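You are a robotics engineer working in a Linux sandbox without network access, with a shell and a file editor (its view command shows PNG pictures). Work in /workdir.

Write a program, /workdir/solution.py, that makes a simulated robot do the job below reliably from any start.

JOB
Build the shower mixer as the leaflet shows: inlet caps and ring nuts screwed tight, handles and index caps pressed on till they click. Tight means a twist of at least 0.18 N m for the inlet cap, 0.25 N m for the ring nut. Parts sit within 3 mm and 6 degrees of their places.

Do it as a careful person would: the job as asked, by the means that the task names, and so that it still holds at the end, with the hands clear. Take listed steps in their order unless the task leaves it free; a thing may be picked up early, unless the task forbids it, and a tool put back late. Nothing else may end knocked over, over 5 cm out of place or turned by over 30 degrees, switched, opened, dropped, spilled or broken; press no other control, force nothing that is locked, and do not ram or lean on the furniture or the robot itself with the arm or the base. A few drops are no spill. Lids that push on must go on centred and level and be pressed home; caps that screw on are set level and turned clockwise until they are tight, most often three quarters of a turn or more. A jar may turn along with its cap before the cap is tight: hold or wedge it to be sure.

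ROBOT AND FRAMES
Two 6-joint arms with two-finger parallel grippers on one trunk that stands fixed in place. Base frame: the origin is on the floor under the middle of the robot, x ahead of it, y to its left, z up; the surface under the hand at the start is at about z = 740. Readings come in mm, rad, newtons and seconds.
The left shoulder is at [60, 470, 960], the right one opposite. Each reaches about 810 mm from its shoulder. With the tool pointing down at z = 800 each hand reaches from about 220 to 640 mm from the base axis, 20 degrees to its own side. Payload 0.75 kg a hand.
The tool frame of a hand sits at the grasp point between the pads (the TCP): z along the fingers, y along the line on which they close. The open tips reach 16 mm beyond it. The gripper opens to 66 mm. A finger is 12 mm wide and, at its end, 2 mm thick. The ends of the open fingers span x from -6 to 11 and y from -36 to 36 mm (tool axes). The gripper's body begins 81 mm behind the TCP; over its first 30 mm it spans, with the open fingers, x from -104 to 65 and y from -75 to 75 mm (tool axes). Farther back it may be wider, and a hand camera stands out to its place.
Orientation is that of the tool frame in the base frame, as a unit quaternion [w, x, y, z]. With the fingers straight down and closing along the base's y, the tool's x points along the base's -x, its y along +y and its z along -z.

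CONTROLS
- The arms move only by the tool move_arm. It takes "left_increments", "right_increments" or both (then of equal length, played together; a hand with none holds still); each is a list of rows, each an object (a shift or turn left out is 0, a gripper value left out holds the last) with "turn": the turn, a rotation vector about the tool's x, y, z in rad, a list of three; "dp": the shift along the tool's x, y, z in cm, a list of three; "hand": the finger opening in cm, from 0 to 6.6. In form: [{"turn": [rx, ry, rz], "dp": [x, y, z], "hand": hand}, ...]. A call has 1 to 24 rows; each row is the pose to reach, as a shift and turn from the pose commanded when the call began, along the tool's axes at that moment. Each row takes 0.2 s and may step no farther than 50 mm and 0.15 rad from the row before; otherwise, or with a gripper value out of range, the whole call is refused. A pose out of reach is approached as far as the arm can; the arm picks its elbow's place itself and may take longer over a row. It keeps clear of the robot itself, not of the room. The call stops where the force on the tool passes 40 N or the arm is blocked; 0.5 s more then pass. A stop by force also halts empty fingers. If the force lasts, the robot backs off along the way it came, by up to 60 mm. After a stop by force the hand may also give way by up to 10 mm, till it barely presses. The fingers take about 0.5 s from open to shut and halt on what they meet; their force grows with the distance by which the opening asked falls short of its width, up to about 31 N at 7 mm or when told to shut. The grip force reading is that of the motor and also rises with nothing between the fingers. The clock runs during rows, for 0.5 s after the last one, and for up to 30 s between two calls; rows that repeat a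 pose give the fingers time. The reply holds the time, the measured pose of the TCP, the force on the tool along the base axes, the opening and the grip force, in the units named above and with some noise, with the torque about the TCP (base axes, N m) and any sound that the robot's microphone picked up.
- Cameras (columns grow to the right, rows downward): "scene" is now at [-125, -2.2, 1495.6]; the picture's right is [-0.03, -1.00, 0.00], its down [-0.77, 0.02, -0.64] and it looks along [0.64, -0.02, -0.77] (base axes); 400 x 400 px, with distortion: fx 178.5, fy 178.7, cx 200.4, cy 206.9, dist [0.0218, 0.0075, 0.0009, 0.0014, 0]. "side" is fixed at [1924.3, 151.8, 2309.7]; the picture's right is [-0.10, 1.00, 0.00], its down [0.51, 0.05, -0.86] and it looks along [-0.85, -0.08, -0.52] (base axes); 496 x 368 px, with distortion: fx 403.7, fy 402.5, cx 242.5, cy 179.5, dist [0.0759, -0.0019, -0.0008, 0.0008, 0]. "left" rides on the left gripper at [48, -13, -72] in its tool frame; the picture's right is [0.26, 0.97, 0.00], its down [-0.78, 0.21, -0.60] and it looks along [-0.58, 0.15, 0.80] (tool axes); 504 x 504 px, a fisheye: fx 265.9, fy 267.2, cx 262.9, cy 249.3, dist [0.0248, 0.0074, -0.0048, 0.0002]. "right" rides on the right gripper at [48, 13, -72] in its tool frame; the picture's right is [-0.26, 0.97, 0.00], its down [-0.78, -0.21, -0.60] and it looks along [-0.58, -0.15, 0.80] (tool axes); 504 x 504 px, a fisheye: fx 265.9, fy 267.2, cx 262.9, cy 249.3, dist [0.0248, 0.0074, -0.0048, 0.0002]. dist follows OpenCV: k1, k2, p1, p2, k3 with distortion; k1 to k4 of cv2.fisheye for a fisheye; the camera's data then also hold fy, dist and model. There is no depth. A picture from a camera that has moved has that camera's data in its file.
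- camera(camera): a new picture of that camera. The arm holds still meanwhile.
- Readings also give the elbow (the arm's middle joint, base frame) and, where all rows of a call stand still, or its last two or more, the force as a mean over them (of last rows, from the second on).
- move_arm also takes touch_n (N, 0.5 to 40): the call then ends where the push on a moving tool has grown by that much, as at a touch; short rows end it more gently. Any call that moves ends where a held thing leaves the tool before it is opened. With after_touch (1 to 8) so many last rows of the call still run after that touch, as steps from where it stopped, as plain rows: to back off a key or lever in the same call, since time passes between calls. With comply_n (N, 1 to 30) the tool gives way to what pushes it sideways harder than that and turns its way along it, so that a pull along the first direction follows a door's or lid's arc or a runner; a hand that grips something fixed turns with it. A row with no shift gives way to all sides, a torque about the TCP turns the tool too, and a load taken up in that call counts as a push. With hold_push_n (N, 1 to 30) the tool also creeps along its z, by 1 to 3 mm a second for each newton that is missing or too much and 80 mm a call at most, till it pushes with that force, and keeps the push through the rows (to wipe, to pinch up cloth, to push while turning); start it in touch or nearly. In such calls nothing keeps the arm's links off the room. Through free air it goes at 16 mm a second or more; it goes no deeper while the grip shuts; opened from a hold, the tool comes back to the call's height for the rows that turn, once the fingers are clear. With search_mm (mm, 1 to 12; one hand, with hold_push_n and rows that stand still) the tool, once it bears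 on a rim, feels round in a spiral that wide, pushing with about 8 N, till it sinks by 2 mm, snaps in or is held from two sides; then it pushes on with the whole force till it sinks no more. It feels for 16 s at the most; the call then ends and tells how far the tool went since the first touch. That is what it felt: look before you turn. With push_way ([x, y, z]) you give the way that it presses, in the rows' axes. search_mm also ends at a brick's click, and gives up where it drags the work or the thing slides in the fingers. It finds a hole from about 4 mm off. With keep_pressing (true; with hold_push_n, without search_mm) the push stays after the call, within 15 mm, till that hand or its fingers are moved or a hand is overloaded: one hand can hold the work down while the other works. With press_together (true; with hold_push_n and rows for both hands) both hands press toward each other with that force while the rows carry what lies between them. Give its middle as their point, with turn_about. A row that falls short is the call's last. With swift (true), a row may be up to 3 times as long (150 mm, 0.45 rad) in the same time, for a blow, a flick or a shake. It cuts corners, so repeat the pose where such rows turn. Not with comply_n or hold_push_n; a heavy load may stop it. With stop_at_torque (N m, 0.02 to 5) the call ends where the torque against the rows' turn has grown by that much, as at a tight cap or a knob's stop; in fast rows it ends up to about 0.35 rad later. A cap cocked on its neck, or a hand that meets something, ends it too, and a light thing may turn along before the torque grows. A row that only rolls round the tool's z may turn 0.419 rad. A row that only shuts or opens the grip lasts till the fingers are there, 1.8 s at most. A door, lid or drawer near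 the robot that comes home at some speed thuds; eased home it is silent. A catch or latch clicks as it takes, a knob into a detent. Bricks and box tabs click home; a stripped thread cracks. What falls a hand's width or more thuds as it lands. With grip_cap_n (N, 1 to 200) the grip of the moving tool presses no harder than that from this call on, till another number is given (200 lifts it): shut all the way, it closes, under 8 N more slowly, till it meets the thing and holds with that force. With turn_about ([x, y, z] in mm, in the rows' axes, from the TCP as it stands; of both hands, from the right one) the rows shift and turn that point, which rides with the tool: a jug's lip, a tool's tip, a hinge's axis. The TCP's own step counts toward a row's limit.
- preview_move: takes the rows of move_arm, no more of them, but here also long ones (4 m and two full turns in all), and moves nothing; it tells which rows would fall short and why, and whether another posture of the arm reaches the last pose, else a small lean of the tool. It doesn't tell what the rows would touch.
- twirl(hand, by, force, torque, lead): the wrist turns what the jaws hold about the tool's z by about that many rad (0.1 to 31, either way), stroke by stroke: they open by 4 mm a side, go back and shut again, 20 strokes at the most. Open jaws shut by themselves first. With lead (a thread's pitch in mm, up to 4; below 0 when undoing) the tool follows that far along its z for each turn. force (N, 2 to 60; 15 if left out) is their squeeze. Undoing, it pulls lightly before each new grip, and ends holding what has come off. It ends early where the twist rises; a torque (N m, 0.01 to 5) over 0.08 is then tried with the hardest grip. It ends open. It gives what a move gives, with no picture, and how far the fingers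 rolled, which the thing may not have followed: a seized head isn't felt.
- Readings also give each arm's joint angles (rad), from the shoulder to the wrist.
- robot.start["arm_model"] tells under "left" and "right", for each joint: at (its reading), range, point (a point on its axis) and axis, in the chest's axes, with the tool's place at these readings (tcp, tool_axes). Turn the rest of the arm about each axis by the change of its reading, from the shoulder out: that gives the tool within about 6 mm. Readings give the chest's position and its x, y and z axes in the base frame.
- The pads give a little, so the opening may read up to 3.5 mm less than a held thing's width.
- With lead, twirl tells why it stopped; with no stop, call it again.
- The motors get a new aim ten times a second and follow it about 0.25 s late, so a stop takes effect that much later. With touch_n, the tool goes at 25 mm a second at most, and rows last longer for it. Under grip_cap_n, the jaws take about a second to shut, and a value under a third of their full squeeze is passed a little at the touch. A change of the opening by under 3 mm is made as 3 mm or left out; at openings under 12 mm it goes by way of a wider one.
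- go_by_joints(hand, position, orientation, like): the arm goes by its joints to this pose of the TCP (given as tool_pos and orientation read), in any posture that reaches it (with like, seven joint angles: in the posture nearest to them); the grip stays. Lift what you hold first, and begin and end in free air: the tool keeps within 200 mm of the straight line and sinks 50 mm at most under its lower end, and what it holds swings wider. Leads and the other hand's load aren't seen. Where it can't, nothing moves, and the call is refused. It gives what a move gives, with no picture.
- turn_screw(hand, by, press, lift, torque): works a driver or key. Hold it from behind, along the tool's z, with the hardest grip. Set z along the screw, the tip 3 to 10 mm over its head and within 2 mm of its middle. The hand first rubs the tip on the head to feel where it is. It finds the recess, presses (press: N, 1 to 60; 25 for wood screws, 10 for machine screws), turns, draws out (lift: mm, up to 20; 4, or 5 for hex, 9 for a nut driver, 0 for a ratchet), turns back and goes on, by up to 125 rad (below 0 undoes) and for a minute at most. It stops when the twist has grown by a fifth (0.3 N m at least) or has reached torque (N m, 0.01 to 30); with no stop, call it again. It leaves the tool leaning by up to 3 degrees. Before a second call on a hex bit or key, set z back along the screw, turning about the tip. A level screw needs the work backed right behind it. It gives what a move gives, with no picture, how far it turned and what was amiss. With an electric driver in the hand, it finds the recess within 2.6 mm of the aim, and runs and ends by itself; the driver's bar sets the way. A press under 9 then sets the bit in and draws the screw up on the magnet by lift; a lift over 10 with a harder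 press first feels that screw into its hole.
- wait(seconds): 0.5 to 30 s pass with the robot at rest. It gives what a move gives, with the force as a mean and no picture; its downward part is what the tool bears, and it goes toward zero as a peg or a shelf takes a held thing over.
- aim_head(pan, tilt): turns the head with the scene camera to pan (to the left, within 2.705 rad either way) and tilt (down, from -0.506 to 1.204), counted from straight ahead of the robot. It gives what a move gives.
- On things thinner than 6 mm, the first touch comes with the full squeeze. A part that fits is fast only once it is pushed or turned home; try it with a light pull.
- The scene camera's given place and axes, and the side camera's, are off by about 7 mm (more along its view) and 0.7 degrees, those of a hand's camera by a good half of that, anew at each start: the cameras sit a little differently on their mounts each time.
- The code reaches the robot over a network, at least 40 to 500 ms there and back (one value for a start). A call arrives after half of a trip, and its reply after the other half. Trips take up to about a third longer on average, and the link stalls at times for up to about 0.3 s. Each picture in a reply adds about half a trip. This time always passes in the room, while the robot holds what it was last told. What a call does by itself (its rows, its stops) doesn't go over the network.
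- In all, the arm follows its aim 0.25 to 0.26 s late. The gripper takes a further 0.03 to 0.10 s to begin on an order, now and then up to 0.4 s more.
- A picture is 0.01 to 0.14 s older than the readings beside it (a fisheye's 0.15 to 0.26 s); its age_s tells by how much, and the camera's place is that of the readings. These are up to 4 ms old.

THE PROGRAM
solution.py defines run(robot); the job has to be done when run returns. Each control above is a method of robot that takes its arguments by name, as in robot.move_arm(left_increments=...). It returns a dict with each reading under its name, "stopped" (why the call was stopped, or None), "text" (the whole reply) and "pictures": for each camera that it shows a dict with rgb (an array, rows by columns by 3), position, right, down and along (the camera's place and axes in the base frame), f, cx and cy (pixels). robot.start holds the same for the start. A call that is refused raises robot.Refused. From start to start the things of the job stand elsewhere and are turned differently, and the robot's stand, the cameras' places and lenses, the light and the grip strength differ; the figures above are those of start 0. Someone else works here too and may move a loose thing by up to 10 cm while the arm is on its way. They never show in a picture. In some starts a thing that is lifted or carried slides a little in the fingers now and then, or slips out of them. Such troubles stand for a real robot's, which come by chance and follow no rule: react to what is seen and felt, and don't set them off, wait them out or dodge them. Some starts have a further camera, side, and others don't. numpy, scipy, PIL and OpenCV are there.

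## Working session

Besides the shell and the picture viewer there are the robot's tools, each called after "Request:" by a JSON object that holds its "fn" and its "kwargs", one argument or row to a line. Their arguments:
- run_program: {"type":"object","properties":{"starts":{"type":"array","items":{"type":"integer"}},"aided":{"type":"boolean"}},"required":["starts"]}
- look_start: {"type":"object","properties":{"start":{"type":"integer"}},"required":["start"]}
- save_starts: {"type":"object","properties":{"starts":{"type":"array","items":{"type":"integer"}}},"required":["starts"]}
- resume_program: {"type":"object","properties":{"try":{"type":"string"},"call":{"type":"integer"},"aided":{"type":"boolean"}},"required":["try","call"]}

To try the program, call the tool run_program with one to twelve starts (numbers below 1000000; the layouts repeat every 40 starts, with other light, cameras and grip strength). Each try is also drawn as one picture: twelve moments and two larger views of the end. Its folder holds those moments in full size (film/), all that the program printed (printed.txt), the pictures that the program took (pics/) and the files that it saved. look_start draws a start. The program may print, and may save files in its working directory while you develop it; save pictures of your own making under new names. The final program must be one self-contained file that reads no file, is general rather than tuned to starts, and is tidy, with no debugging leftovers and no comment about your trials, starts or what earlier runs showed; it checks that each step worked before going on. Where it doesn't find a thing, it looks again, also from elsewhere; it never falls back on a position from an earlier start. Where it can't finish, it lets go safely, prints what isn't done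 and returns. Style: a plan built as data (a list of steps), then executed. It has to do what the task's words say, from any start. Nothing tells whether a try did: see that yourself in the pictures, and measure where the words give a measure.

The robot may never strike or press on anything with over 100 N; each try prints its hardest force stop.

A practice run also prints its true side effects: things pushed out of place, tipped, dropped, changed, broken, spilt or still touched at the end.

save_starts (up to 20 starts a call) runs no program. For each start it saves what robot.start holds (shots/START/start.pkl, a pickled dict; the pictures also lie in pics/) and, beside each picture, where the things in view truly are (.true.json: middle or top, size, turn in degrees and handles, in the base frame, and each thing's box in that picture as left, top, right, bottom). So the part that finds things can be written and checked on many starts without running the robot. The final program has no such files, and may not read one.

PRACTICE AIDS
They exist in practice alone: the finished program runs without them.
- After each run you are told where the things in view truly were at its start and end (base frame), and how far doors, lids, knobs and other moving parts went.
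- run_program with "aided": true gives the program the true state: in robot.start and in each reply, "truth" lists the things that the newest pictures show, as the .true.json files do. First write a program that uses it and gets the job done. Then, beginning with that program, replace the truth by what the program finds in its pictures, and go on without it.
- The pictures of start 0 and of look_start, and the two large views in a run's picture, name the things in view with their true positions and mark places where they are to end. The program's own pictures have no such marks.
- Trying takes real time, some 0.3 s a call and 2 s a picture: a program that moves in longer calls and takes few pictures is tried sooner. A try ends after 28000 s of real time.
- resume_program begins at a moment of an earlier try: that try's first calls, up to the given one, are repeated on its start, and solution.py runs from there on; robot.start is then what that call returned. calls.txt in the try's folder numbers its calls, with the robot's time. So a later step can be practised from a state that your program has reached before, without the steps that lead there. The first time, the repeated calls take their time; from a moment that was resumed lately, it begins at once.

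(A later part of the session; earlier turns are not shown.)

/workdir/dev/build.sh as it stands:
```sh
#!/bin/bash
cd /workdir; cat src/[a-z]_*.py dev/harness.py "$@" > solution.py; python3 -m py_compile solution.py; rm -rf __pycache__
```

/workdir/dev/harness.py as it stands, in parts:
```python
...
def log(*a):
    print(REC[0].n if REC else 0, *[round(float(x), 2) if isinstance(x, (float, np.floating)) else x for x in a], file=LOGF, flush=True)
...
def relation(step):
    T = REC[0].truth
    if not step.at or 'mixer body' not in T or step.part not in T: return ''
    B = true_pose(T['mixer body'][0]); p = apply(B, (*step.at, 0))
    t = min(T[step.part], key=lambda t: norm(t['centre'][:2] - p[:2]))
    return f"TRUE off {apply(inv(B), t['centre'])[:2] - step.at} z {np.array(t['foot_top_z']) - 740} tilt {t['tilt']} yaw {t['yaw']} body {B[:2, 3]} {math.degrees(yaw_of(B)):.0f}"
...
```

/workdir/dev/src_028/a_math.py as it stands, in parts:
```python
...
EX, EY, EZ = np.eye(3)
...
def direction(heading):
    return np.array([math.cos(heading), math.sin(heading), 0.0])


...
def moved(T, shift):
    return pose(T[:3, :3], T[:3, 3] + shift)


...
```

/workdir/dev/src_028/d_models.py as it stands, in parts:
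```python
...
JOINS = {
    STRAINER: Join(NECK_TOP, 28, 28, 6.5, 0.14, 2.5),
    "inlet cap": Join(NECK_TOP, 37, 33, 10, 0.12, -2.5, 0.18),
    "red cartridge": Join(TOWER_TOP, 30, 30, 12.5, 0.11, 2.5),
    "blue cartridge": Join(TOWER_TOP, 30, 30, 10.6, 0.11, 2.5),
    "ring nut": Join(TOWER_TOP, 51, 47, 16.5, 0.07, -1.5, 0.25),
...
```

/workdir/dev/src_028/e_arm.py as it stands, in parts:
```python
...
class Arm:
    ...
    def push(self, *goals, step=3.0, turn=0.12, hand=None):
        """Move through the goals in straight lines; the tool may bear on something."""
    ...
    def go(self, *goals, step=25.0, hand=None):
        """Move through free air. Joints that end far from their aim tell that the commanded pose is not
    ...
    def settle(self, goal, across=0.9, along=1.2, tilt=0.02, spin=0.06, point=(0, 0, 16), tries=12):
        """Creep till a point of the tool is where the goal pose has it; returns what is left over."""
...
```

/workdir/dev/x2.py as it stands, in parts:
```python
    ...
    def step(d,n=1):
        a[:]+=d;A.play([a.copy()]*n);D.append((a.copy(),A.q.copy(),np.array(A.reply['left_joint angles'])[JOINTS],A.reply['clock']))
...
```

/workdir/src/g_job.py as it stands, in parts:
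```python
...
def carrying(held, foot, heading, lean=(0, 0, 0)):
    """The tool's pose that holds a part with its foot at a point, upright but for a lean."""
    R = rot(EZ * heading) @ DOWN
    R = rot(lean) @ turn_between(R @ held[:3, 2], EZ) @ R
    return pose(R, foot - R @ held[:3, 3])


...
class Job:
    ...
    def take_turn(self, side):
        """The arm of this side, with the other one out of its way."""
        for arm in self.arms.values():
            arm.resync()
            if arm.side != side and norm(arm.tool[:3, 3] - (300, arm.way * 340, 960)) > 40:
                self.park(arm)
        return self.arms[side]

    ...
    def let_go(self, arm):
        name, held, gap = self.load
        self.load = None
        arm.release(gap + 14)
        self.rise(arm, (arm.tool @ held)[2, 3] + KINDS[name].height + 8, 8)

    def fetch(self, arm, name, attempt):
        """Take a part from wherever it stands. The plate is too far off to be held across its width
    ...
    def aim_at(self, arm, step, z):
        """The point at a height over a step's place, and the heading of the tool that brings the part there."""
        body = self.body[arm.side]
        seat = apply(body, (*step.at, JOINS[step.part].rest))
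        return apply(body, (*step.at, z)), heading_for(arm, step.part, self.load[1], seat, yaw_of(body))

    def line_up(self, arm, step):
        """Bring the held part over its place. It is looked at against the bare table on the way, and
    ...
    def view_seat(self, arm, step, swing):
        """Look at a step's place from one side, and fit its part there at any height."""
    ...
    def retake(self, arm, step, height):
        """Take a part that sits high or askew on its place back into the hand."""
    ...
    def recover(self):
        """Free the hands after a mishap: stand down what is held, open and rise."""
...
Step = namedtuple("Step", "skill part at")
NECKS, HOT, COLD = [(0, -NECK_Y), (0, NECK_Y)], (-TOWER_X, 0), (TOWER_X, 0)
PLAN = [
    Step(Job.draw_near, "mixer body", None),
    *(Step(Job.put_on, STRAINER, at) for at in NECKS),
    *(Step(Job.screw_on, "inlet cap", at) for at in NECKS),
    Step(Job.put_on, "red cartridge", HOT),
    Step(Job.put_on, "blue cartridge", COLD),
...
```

```bash
cd /workdir; python3 dev/t_mate.py 'inlet cap' 029 027 026 025; tail -60 runs/029_start211/log.txt | cut -c1-220
```

```text
025 50 1006 miss [-0.3 -0.6 -0.6] s1 [-0.9  1.3 -3.6] F [ 5. -6.  3.] s2 [-0.5  0.4 -8. ] F [ 6. -7.  2.] ('[ 0.  -0.3]', '[ 74. 105.]', '0')
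026 50 129 miss [0.  0.1 0.9] s1 [ 0.1  0.2 -2.7] F [-26.   0.   9.] s2 [ 2.1  0.1 -2.8] F [-18.   0.   6.] ('[ 0.5 -4.7]', '[34. 63.]', '12')
026 50 166 miss [-0.6 -0.5 -0.9] s1 [ 1.9 -0.2 -1.2] F [-25.   0.  12.] s2 [ 0.4 -0.  -1.9] F [-25.   1.  12.] ('[ 0.5 -0.5]', '[37. 58.]', '0')
026 50 289 miss [0.1 0.3 0.1] s1 [ 0.2 -0.2 -3.6] F [-21.   0.  11.] s2 [-0.9 -0.2 -4.9] F [-21.  -0.  13.] ('[-0.5  0.5]', '[37. 58.]', '0')
026 50 968 miss [0.1 0.5 1. ] s1 [-0.6  2.5 -3.1] F [ 7. -9.  2.] s2 [-0.9  2.3 -4.3] F [  8. -11.   2.] ('[-0.   0.3]', '[101. 112.]', '0')
026 53 147 miss [0.  0.4 0.7] s1 [-0.8  0.6 -2.9] F [-23.  -3.  11.] s2 [-2.   0.3 -2.9] F [-24.  -4.  12.] ('[-0.1  0.8]', '[37. 58.]', '0')
026 53 263 miss [ 0.5 -0.1  0.6] s1 [-0.6  0.2 -2.7] F [-22.   0.  10.] s2 [-1.3 -0.1 -3.2] F [-24.   1.  11.] ('[-0.7 -0.8]', '[37. 58.]', '0')
026 53 941 miss [ 0.2 -0.1 -0.6] s1 [-1.7  2.7 -3.9] F [ 10. -12.   3.] s2 [-1.3  2.1 -4.8] F [  9. -11.   4.] ('[0.  0.2]', '[101. 112.]', '0')
026 54 144 miss [-0.2  0.1  0.5] s1 [-0.8  0.1 -2.4] F [-25.  -1.  12.] s2 [-0.8 -0.  -3.6] F [-23.  -2.  11.] ('[-0.2 -0.1]', '[37. 58.]', '0')
026 54 252 miss [ 0.8 -0.3  0.2] s1 [ 1.2  0.2 -2.3] F [-20.   2.   5.] s2 [ 1.1  0.1 -3.3] F [-21.   2.   6.] ('[0.2 0.1]', '[37. 58.]', '0')
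026 54 893 miss [-0.6  0.6  1.2] s1 [-1.7  2.9 -4.1] F [ 10. -12.   4.] s2 [-1.2  2.  -5. ] F [ 8. -9.  2.] ('[0.7 0.5]', '[101. 112.]', '0')
026 55 142 miss [-0.3  0.4 -0.2] s1 [ 0.1 -0.  -2.1] F [-22.   1.  11.] s2 [-0.5 -0.2 -2.5] F [-21.  -0.  11.] ('[0.8 0.4]', '[37. 58.]', '0')
026 55 258 miss [ 0.4 -0.7  0.5] s1 [-1.2 -0.3 -2.8] F [-25.   1.   7.] s2 [-1.7 -0.2 -3.1] F [-24.   1.   9.] ('[0.5 0.3]', '[37. 58.]', '0')
026 55 955 miss [-0.3 -0.2 -0.6] s1 [-1.7  3.6 -3.1] F [ 11. -12.   4.] s2 [-1.6  3.  -3.9] F [  9. -11.   4.] ('[ 0.2 -0.2]', '[101. 112.]', '0')
026 56 154 miss [ 0.5  0.2 -0.4] s1 [-0.   0.4 -1.9] F [-17.   1.   9.] s2 [-0.9  0.2 -2.2] F [-30.   2.  10.] ('[ 0.2 -0.1]', '[37. 58.]', '0')
026 56 295 miss [-0.  -0.2 -0.5] s1 [-0.1  0.3 -3.8] F [-20.  -0.  10.] s2 [-1.2  0.2 -4.1] F [-21.  -0.  10.] ('[-0.1 -0.1]', '[37. 58.]', '0')
026 56 998 miss [ 0.2 -0.8 -1. ] s1 [-0.8  2.3 -3.7] F [  8. -12.   2.] s2 [-0.5  2.1 -5. ] F [  9. -12.   2.] ('[ 0.8 -0.2]', '[101. 112.]', '0')
026 57 144 miss [ 0.2  0.2 -0.1] s1 [-1.   0.2 -3.2] F [-23.  -1.   9.] s2 [-1.9 -0.  -3.2] F [-23.  -0.  12.] ('[-0.3 -0.5]', '[37. 58.]', '0')
026 57 259 miss [ 0.5 -0.3  1.2] s1 [-0.   0.1 -2.7] F [-24.   3.  11.] s2 [ 2.2 -0.4 -2.9] F [-15.   1.   6.] ('[-3.4  3. ]', '[34. 63.]', '12')
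026 57 298 miss [0.7 0.4 1.2] s1 [ 1.6  0.4 -1.4] F [-21.   1.  12.] s2 [ 0.1  0.5 -2.1] F [-24.   2.  12.] ('[-0.1 -0.9]', '[37. 58.]', '0')
026 57 980 miss [ 0.4 -0.2  0.6] s1 [-1.7  2.1 -4.1] F [ 14. -16.   4.] s2 [-1.3  1.2 -4.4] F [ 10. -11.   2.] ('[-0.8  0.7]', '[101. 112.]', '0')
026 58 155 miss [0.4 0.1 0.5] s1 [ 0.5  0.2 -2.3] F [-22.  -2.  10.] s2 [ 2.6  0.  -2.5] F [-16.  -1.   8.] ('[-3.9  3.3]', '[34. 62.]', '11')
026 59 139 miss [0.5 0.4 0.7] s1 [-1.1  0.  -2.9] F [-23.  -0.   8.] s2 [-1.8 -0.1 -3. ] F [-24.   1.   8.] ('[ 0.2 -0. ]', '[37. 58.]', '0')
026 59 276 miss [ 0.4  0.  -0.2] s1 [-0.8 -0.5 -3.6] F [-20.  -3.  11.] s2 [-1.5 -0.3 -4.2] F [-21.  -3.  11.] ('[0.6 0. ]', '[37. 58.]', '0')
026 59 970 miss [ 0.1  0.6 -1.2] s1 [-0.5  1.6 -4.1] F [ 5. -8.  1.] s2 [-0.3  2.1 -5.1] F [  7. -11.   3.] ('[0.  0.3]', '[101. 112.]', '0')
026 60 143 miss [ 0.1 -0.7  0.9] s1 [-1.   0.5 -2.7] F [-25.  -1.  12.] s2 [-2.1  0.3 -3. ] F [-26.  -1.  12.] ('[-0.9 -0.2]', '[37. 58.]', '0')
026 60 258 miss [-0.6  0.2 -0. ] s1 [-0.9 -0.1 -3.4] F [-26.   3.  10.] s2 [-1.8  0.2 -3.8] F [-26.   2.   9.] ('[-0.8 -0.2]', '[37. 58.]', '0')
026 60 886 miss [ 0.2 -0.1  0.2] s1 [-1.6  2.4 -3.8] F [  9. -10.   4.] s2 [-1.2  2.1 -4.5] F [  9. -11.   3.] ('[-0.4 -0.1]', '[101. 112.]', '0')
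026 61 139 miss [0.6 0.3 1.4] s1 [-0.5 -0.4 -3.8] F [-25.   1.   6.] s2 [-1.5 -0.2 -4.1] F [-27.   2.   8.] ('[ 0.4 -0.4]', '[37. 58.]', '0')
026 61 271 miss [-0.   0.4  0.6] s1 [ 0.3 -0.1 -3.7] F [-19.  -1.   9.] s2 [-0.9  0.  -3.8] F [-20.  -0.  11.] ('[ 0.7 -0.2]', '[37. 58.]', '0')
026 61 920 miss [ 0.5 -0.4  0.5] s1 [-1.1  2.6 -2.9] F [  7. -11.   3.] s2 [-0.7  2.3 -4.4] F [  7. -12.   2.] ('[-0.2  0.5]', '[101. 112.]', '0')
026 62 126 miss [ 0.2  0.1 -0.3] s1 [-0.3 -0.1 -2.5] F [-30.   1.  10.] s2 [-0.7 -0.2 -2.9] F [-29.   1.  11.] ('[0.3 0.5]', '[37. 58.]', '0')
026 62 249 miss [ 0.3 -0.8  0.3] s1 [-1.  -0.3 -2.8] F [-25.  -1.  12.] s2 [-1.3 -0.2 -2.8] F [-26.  -2.  12.] ('[0.4 0.5]', '[37. 58.]', '0')
026 62 867 miss [ 0.  -0.1  0.1] s1 [-0.7  2.3 -3.7] F [  9. -13.   2.] s2 [-0.5  2.  -4.9] F [  9. -14.   2.] ('[ 0.6 -0.3]', '[101. 112.]', '0')
026 63 126 miss [ 0.5  0.5 -0.6] s1 [ 1.6  0.3 -2.3] F [-19.  -1.   6.] s2 [ 1.1  0.2 -3.2] F [-22.   0.   6.] ('[-0.  -0.4]', '[37. 58.]', '0')
026 63 244 miss [ 0.4 -0.5  1. ] s1 [-0.3  0.1 -3.4] F [-22.   0.  10.] s2 [-1.3 -0.  -3.8] F [-24.   1.  13.] ('[-1.3 -0.1]', '[37. 58.]', '0')
026 63 888 miss [-0.4  0.5 -0.4] s1 [-0.9  2.6 -3.9] F [  7. -11.   2.] s2 [-1.   2.  -5.1] F [  9. -12.   2.] ('[0.  0.3]', '[101. 112.]', '0')
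027 130 137 miss [-0.8  0.4 -0.7] s1 [-1.3 -0.2 -3.3] F [-29.  -0.  11.] s2 [-2.3 -0.1 -3. ] F [-24.  -0.   9.] ('[ 0.7 -0.8]', '[37. 58.]', '0')
027 130 165 miss [ 0.4 -0.7 -0.2] s1 [-0.5 -0.5 -3. ] F [-22.  -1.  11.] s2 [-1.3 -0.3 -3.2] F [-21.  -1.  12.] ('[ 0.1 -0.4]', '[37. 58.]', '0')
027 137 137 miss [-0.1 -0.2  0.7] s1 [-0.4 -0.3 -1.9] F [-22.  -2.  11.] s2 [ 2.1 -0.4 -2. ] F [-12.  -0.   7.] None
027 137 150 miss [0.4 0.1 0.2] s1 [ 0.2 -0.1 -2.2] F [-21.  -3.  11.] s2 [-0.7 -0.3 -2.6] F [-19.  -3.  10.] ('[ 0.  -0.4]', '[37. 58.]', '0')
027 137 177 miss [ 0.3 -0.3  0.5] s1 [-0.4  0.5 -3.6] F [-23.   2.   8.] s2 [-1.3  0.6 -3.6] F [-21.   2.   8.] ('[-0.   0.4]', '[37. 58.]', '0')
027 138 156 miss [ 0.6 -0.3  0. ] s1 [-1.2  0.2 -3. ] F [-26.  -2.  11.] s2 [-2.2  0.  -3.2] F [-21.  -0.  10.] ('[ 0.6 -0.1]', '[37. 58.]', '0')
027 138 183 miss [ 0.2 -0.5  1.4] s1 [ 0.2 -0.2 -3.1] F [-23.   1.   4.] s2 [-1.  -0.2 -3.5] F [-25.   1.   7.] ('[ 0.6 -0.7]', '[37. 58.]', '0')
027 170 136 miss [ 0.6 -0.5  0.3] s1 [-0.4  0.  -2.1] F [-22.   0.   6.] s2 [-1.5 -0.  -2. ] F [-22.   1.   6.] ('[ 0.2 -0.1]', '[37. 58.]', '0')
027 170 173 miss [-0.1 -0.4 -0.6] s1 [ 0.2 -0.  -3. ] F [-21.  -0.  12.] s2 [-1.3  0.  -3. ] F [-16.  -1.  14.] ('[ 0.8 -0.1]', '[37. 58.]', '0')
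027 177 131 miss [-0.5 -0.2 -0.8] s1 [-0.2  0.  -3.6] F [-21.  -1.   9.] s2 [-1.3 -0.1 -3.8] F [-19.  -2.   9.] ('[-0.  -0.9]', '[37. 58.]', '0')
027 177 156 miss [ 0.3 -0.5  0.9] s1 [-0.   0.1 -3.6] F [-25.   2.   9.] s2 [-1.2  0.1 -3.9] F [-22.   1.   8.] ('[-0.4 -0.5]', '[37. 58.]', '0')
027 178 132 miss [ 0.1 -0.2  1. ] s1 [-1.1  0.3 -2.7] F [-24.  -2.  12.] s2 [-2.   0.1 -3. ] F [-25.  -2.  12.] ('[ 0.6 -0.1]', '[37. 58.]', '0')
027 178 164 miss [-1.   0.4 -0.9] s1 [-0.3  0.1 -3.3] F [-28.   1.   9.] s2 [-1.2  0.2 -3.4] F [-26.   1.  10.] ('[-0.6  0.1]', '[37. 58.]', '0')
027 50 133 miss [ 0.2  0.4 -0.4] s1 [-1.1 -0.2 -3. ] F [-26.   0.   9.] s2 [-1.9 -0.  -2.9] F [-22.   1.   8.] ('[0.8 0.4]', '[37. 58.]', '0')
027 50 160 miss [ 0.7 -0.   1.4] s1 [-0.1 -0.5 -2.7] F [-22.  -0.  11.] s2 [-1.  -0.5 -2.8] F [-20.  -1.  12.] ('[0.5 0.3]', '[37. 58.]', '0')
027 57 137 miss [-0.1 -0.5  0.2] s1 [ 1.3  0.2 -2.8] F [-19.  -2.   9.] s2 [ 2.7  0.5 -2.2] F [-12.  -1.   6.] ('[-3.4  2.2]', '[33. 63.]', '13')
027 57 174 miss [0.5 0.3 0.1] s1 [ 2.   1.  -1.9] F [-22.  -1.  10.] s2 [ 0.2  0.7 -2.5] F [-21.  -2.  12.] ('[ 0.3 -0.4]', '[37. 58.]', '0')
027 57 201 miss [-0.2  0.   0.1] s1 [-0.4  0.  -3.5] F [-24.   1.   8.] s2 [-1.3 -0.2 -3.6] F [-24.   1.   9.] ('[-0.3  0.4]', '[37. 58.]', '0')
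027 58 154 miss [ 0.2  0.8 -0.6] s1 [-1.2  0.2 -3.5] F [-24.  -2.  10.] s2 [-2.4 -0.  -3.5] F [-20.  -1.   9.] ('[0.1 0.5]', '[37. 58.]', '0')
027 58 198 miss [0.  0.1 1.4] s1 [-0.2  0.5 -3.5] F [-26.   2.   8.] s2 [-1.2  0.3 -3.3] F [-24.   2.   6.] ('[ 0.8 -0.2]', '[37. 58.]', '0')
027 90 133 miss [-0.6  0.3 -0.3] s1 [-0.4 -0.3 -3.5] F [-27.   2.  10.] s2 [-1.  -0.3 -3.8] F [-23.   1.   8.] ('[-0.6 -0.1]', '[37. 58.]', '0')
027 97 138 miss [ 0.5  0.2 -1. ] s1 [-0.6 -0.  -2.5] F [-23.  -2.  10.] s2 [-1.6  0.2 -2.7] F [-22.  -1.   9.] ('[-0.2 -0. ]', '[37. 58.]', '0')
027 97 164 miss [ 0.1 -0.3  0.4] s1 [-0.4  0.1 -3.6] F [-23.   3.   8.] s2 [-1.8  0.2 -4.1] F [-22.   3.   9.] ('[0.3 0.5]', '[37. 58.]', '0')
027 98 142 miss [-0.1  0.7  0.8] s1 [-1.3  0.2 -2.3] F [-28.  -2.  14.] s2 [-2.3 -0.1 -2.5] F [-21.  -2.  10.] ('[-0.4 -0.4]', '[37. 58.]', '0')
027 98 169 miss [ 0.3 -0.8  1.1] s1 [ 2.3 -0.2 -3. ] F [-25.   2.   8.] s2 [ 1.2 -0.1 -3.3] F [-17.   0.   8.] ('[ 0.7 -0.5]', '[37. 58.]', '0')
029 211 140 miss [ 0.8  0.2 -0.4] s1 [-0.9  0.2 -2.4] F [-24.   0.   6.] s2 [-1.4  0.2 -2.3] F [-24.  -1.   8.] ('[0.3 0.4]', '[37. 58.]', '0')
029 211 168 miss [ 0.7 -0.  -0.9] s1 [ 2.4  0.  -2.4] F [-16.   1.   8.] s2 [ 2.3  0.1 -2.8] F [-14.  -0.  10.] ('[0.3 0.4]', '[37. 58.]', '0')
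029 239 146 miss [ 0.4  0.  -0.7] s1 [ 2.3  0.7 -4. ] F [-15.   0.  10.] s2 [ 2.3  0.5 -4.6] F [-14.   1.   7.] ('[ 0.3 -0.2]', '[37. 58.]', '0')
029 239 179 miss [1.2 0.1 1. ] s1 [-0.8  0.2 -3. ] F [-24.  -1.   6.] s2 [-1.3  0.2 -3.1] F [-21.  -1.   6.] ('[1.1 0.4]', '[37. 58.]', '0')
86    mate [ 0.2 -0.  -7.3] [-9.5 14.5  1.5]
87       lower -14 [  0.5  -1.1 -11.9] [-4.5  6.5  6.1]
92       body fit 0.53 625 [ 0.   0.1 -0.1 -0.1]
92    height 30.55 0.98 40 [0.76, 0.76, 0.75, 0.41, 0.41, 0.34] TRUE off [-0.3 -0.4] z [28. 50.] tilt 0 yaw -151.0 body [302.   2.] 35
93 DONE 2 mesh strainer t=156 TRUE off [-0.3 -0.4] z [28. 50.] tilt 0 yaw -151.0 body [302.   2.] 35
95       sees ring nut 0.42 [679. 437.] ring nut 0.42 [680. 346.] red cartridge 0.39 [579. 407.] inlet cap 0.29 [520. 299.] inlet cap 0.27 [519. 362.] mesh strainer 0.25 [517. 418.]
95    part fit 0.68 [517.6 418.  742. ]
97    part fit 0.78 [-0.5  0.3  1.9] lean 0.12 swing 0.0
97       settle 0 [0.8 0.4 2.3] [ 1.6 -0.2  2.5]
100       settle 2 [ 0.  -0.   0.5] [-2.3  5.2  0.3]
101    gap 11.7
103       held fit 0.89 0.51 [0.5 0.3 0.2 0.5 0.  0. ] 11.7
105       held fit 0.93 0.89 [ 0.1  0.1 -0.1  0.3  0.   0. ] 11.7
107       held fit 0.95 0.94 [ 0.2 -0.  -0.2  0.1 -0.1  0. ] 11.7
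107       body fit 0.59 452 [-0.1  0.4  0.5 -0. ]
109       held fit 0.79 0.81 [-0.   0.1 -0.1  0.3  0.2 -0. ] 11.7
109       body fit 0.58 370 [-0.1  0.2  0.7 -0.1]
112       settle 1 [-0.7 -0.3  0.6] [ 1.7 -1.3 10. ]
113    mate [ 1.6  0.1 -1.4] [  6.4 -11.4  -2.5] q34 [ 7.2 58.8] swing 0.0
114    mate [ 1.2 -0.7 -6.5] [-3.6  7.6  2.5]
115       lower -14 [  1.   -0.7 -12.3] [ 1.5 -5.3  5. ]
120       body fit 0.66 626 [ 0.3  0.  -0.5 -0. ]
120    height 30.65 0.85 40 [0.59, 0.57, 0.55, 0.45, 0.37, 0.34] TRUE off [0.3 0.4] z [28. 50.] tilt 0 yaw -145.0 body [302.   2.] 35
121 DONE 3 mesh strainer t=200 TRUE off [0.3 0.4] z [28. 50.] tilt 0 yaw -145.0 body [302.   2.] 35
123       sees ring nut 0.43 [681. 347.] blue cartridge 0.41 [568. 331.] red cartridge 0.38 [579. 410.] inlet cap 0.28 [520. 301.] inlet cap 0.28 [519. 364.]
123    part fit 0.77 [519.7 300.7 742.6]
125    part fit 0.64 [-0.9  0.4  1.1] lean 0.12 swing 0.0
125       settle 0 [ 0.7 -2.2  1.9] [-3.9 -5.  -2. ]
127       settle 1 [-0.4 -0.7  0.4] [ 0.3  1.5 -2.4]
128    gap 27.0
130       held fit 0.8 0.45 [ 0.1  0.1  1.1 -0.2 -0.6  0. ] 27.0
132       held fit 0.74 0.73 [ 0.1 -0.1 -0.1 -0.2 -0.6 -0. ] 27.0
134       held fit 0.68 0.66 [-0.1  0.   0.1 -0.1 -0.5  0. ] 27.0
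134       body fit 0.5 620 [-0.1 -0.6 -0.5  0.3]
136       held fit 0.53 0.51 [ 0.  -0.1 -0.  -0.  -0.3  0. ] 27.0
136       body fit 0.53 511 [-0.  -0.5 -0.  -0.1]
139       settle 1 [ 0.5 -0.6 -0.4] [-1.  -1.5 -2.5]
140    mate [-0.3  0.9 -2.4] [-11.   21.4   5.9] q34 [ 4.7 90.8] swing 0.0
141    mate [-0.5  1.3 -2.3] [-11.8  20.7   7.6]
146       body fit 0.52 559 [-0.3  0.6 -0.1  0.1]
146    height 37.99 0.9 92 [0.64, 0.65, 0.65, 0.65] TRUE off [0.3 0.4] z [37. 58.] tilt 0 yaw -135.0 body [302.   2.] 35
147 DONE 4 inlet cap t=240 TRUE off [0.3 0.4] z [37. 58.] tilt 0 yaw -135.0 body [302.   2.] 35
149       sees ring nut 0.43 [681. 346.] blue cartridge 0.42 [568. 329.] ring nut 0.38 [678. 438.] red cartridge 0.36 [578. 408.] inlet cap 0.27 [519. 363.]
149    part fit 0.76 [519. 363. 742.]
151    part fit 0.57 [-0.8  0.3  1.3] lean 0.12 swing 0.0
151       settle 0 [-1.2 -0.2 -0. ] [-1.1  5.1 -1.8]
156       settle 4 [ 0.   0.3 -0.3] [-0.3 -5.1  5.4]
157    gap 26.7
159       held fit 0.62 0.54 [-0.2  0.2  0.7 -0.1 -0.7 -0. ] 26.7
161       held fit 0.69 0.41 [ 0.3  0.  -1.3 -0.1  1.2 -0. ] 26.7
163       held fit 0.26 0.2 [ 0.1 -0.7 -0.2 -0.6  0.3  0. ] 26.7
163       body fit 0.5 351 [ 0.1  0.5  0.2 -0.2]
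165       held fit 0.22 0.16 [ 0.7 -0.2 -0.2 -0.4 -0.6  0. ] 26.7
165       body fit 0.5 315 [-0.3  0.4 -0.  -0.1]
167       settle 0 [ 0.3 -0.6 -0.9] [ 2.8 -1.2  2.1]
168    mate [ 1.1 -2.1 -2.4] [-6.2 14.7  8.3] q34 [ 3.8 62.8] swing 0.0
169    mate [ 1.2 -2.  -2.8] [-7.  12.4  9.5]
174       body fit 0.62 569 [ 0.2 -0.2  0.1  0.1]
174    height 34.32 0.62 93 [0.35, 0.33, 0.34, 0.34] TRUE off [0.3 0.4] z [37. 58.] tilt 0 yaw -140.0 body [302.   2.] 35
175 DONE 5 inlet cap t=283 TRUE off [0.3 0.4] z [37. 58.] tilt 0 yaw -140.0 body [302.   2.] 35
```

```bash
cd /workdir; cat dev/v4.py; ls runs/028_start211/pics | grep png | tail -50 | tr '\n' ' '; sed -n 120,260p runs/028_start211/calls.txt | cut -c1-110 | awk 'NR<=90'
```

```text
from common import *
ims=[]
for a in sys.argv[1:]:
    run,call=a.split(':')
    for s in shots(run):
        if s['call']==int(call):
            v=mkview(s);it=[(BODY if n=='body' else KINDS[n].shape,T) for n,T in s['fits']]
            ims.append(draw(v,it[-1:],(130,90,400,360),2));ims.append(draw(v,[],(130,90,400,360),2))
mont(ims,'m.png',2)
047_left.png 051_right.png 054_right.png 056_right.png 059_right.png 062_right.png 064_right.png 068_left.png 071_left.png 073_left.png 076_left.png 085_left.png 088_left.png 090_left.png 092_left.png 108_left.png 110_left.png 113_left.png 123_left.png 125_left.png 128_left.png 130_left.png 146_left.png 148_left.png 150_left.png 157_left.png 160_left.png 162_left.png 164_left.png 176_left.png 178_left.png 181_left.png 186_left.png 188_left.png 191_left.png 199_left.png 201_left.png 211_left.png 213_left.png 215_left.png 217_left.png 239_left.png 241_left.png 249_left.png 251_left.png 253_left.png 255_left.png 276_left.png 297_left.png 319_left.png 120 200.4 s camera
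121 204.5 s move_arm
122 204.7 s camera
123 207.4 s move_arm
124 207.6 s camera
125 209.6 s move_arm
126 210.7 s move_arm
127 211.8 s move_arm
128 213.5 s move_arm
129 216.0 s move_arm
130 216.2 s camera
131 219.1 s move_arm
132 219.3 s camera
133 222.3 s move_arm
134 222.4 s camera
135 224.0 s move_arm
136 224.2 s camera
137 226.0 s move_arm
138 227.5 s move_arm
139 228.6 s move_arm
140 229.7 s move_arm
141 233.0 s move_arm
142 235.1 s move_arm
143 236.3 s move_arm
144 237.6 s move_arm
145 239.5 s move_arm
146 240.8 s move_arm
147 241.0 s camera
148 244.1 s move_arm
149 244.3 s camera
150 249.3 s move_arm
151 249.4 s camera
152 250.9 s move_arm
153 252.0 s move_arm
154 254.3 s move_arm
155 257.2 s move_arm
156 257.4 s camera
157 260.6 s move_arm
158 260.8 s camera
159 265.7 s move_arm
160 265.9 s camera
161 269.0 s move_arm
162 271.1 s move_arm
163 272.4 s move_arm
164 273.7 s move_arm
165 276.0 s move_arm
166 280.1 s move_arm
167 280.3 s camera
168 284.5 s move_arm
169 284.7 s camera
170 285.9 s move_arm
171 287.8 s move_arm
172 288.9 s move_arm
173 290.0 s move_arm
174 291.1 s move_arm
175 292.2 s move_arm
176 293.9 s move_arm
177 296.4 s move_arm
178 296.6 s camera
179 300.4 s move_arm
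180 300.5 s camera
181 303.5 s move_arm
182 303.7 s camera
183 305.4 s move_arm
184 305.6 s camera
185 308.0 s move_arm
186 310.4 s move_arm
187 311.5 s move_arm
188 312.7 s move_arm
189 313.8 s move_arm
190 314.9 s move_arm
191 316.0 s move_arm
192 317.1 s move_arm
193 319.0 s move_arm
194 319.9 s go_by_joints
195 323.5 s move_arm
196 325.6 s move_arm
197 326.9 s move_arm
198 328.1 s move_arm
199 330.0 s move_arm
200 331.3 s move_arm
201 332.6 s move_arm
202 335.5 s move_arm
203 337.2 s move_arm
204 337.4 s camera
205 340.5 s move_arm
206 340.6 s camera
207 341.8 s move_arm
208 342.9 s move_arm
209 344.8 s move_arm
```

```bash
cd /workdir; python3 - <<'E'
import cv2,numpy as np
ids=[160,162,164,176,178,181,186,188,191,199,201,211,213,215,217,239]
ims=[]
for i in ids:
    im=cv2.imread(f'runs/028_start211/pics/{i:03d}_left.png')[80:380,120:420].copy()
    cv2.putText(im,str(i),(5,20),0,0.7,(0,255,255),2);ims.append(im)
cv2.imwrite('dev/m.png',np.vstack([np.hstack(ims[k:k+4]) for k in range(0,16,4)]))
E
```

```text
(no output)
```

View /workdir/dev/m.png

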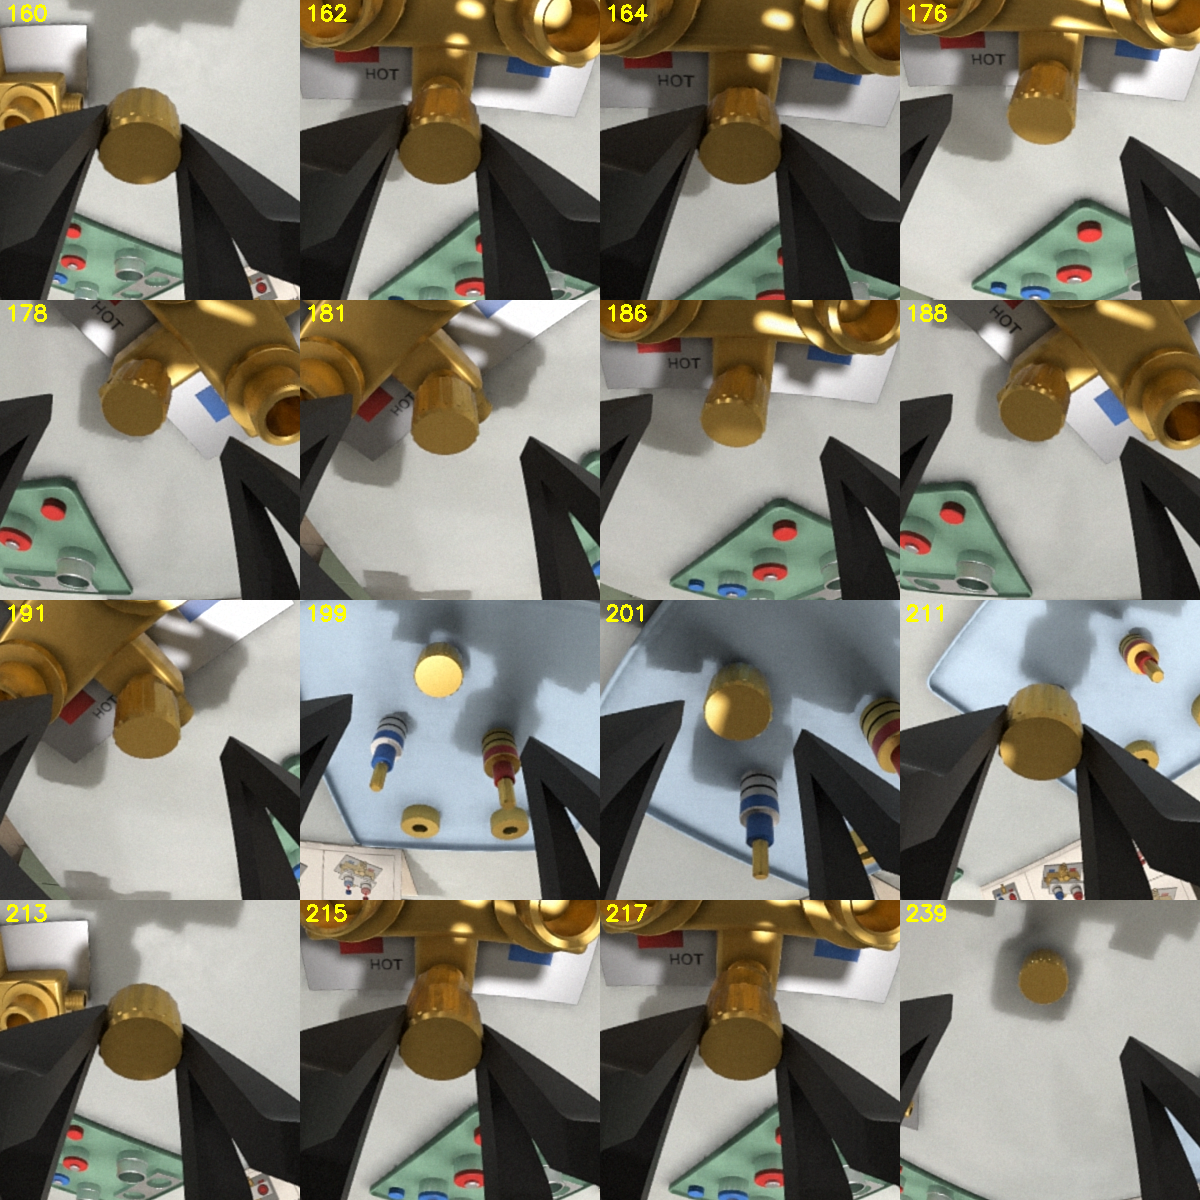

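```bash
cd /workdir; cat > dev/loop.py <<'E'


VARIANTS = [dict(n='A', end=2.5, right=1), dict(n='B', end=1.2, right=0), dict(n='D', end=2.5, right=0)]
def mate_x(self, arm, step, V):
    join, held = JOINS[step.part], self.load[1]
    rim, heading = self.aim_at(arm, step, join.rim)
    low = -direction(heading); axis = np.cross(EZ, low); aim, slide = rim, join.slide; tilt0 = V.get('tilt', join.tilt)
    def at(z, along=0.0, tilt=0.0): return carrying(held, aim + EZ * z + low * along, heading, axis * tilt)
    def reached():
        foot = (arm.tool @ held)[:3, 3] - aim
        return np.sign(slide) * foot @ low, foot[2]
    s0 = V.get('start', 2.5)
    start = at(join.radius * tilt0 + 2.5, s0, tilt0)
    arm.go(moved(start, EZ * 5), step=3); arm.go(start, step=2.5)
    arm.settle(start, 0.9, 1.5, 0.02, 0.08, held[:3, 3])
    arm.push(at(-2.5, s0, tilt0), at(V.get('z', -6), -V['end'], tilt0), step=1.3)
    way, rest = np.sign(slide), join.rest - join.rim
    caught, depth = reached(); F1 = (-arm.force @ low, arm.force[2]); along, d2, F2 = caught, depth, F1
    if V['right']:
        righted = at(-8, way * min(1, caught - 0.5), tilt0 / 2) if depth < rest + 1.5 else at(-8, way)
        arm.push(righted, step=1.5, turn=0.025)
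        along, d2 = reached(); F2 = (-arm.force @ low, arm.force[2])
    return f"s1 {caught:.1f} {depth:.1f} F {F1[0]:.0f} {F1[1]:.0f} s2 {along:.1f} {d2:.1f} F {F2[0]:.0f} {F2[1]:.0f}"
def cap_loop(self, step, attempt):
    arm = self.take_turn('left'); steps = [Step(None, 'inlet cap', at) for at in NECKS]
    self.fetch(arm, 'inlet cap', 0)
    for k in range(N_LOOP):
        st, V = steps[k % 2], VARIANTS[k % len(VARIANTS)]
        try:
            if self.load is None: self.fetch(arm, 'inlet cap', 1)
            self.line_up(arm, st)
            info = mate_x(self, arm, st, V)
            self.let_go(arm)
            seat = self.view_seat(arm, st, 0)
            log('RESULT', V['n'], k % 2, info, 'seat %.2f %.1f' % seat, relation(st))
            self.retake(arm, st, 37.5)
        except Trouble as t:
            log('TROUBLE', t, relation(st)); self.recover()
N_LOOP = 18
PLAN[3:] = [Step(cap_loop, 'inlet cap', None)]
E
dev/build.sh dev/loop.py
```

```text
(no output)
```

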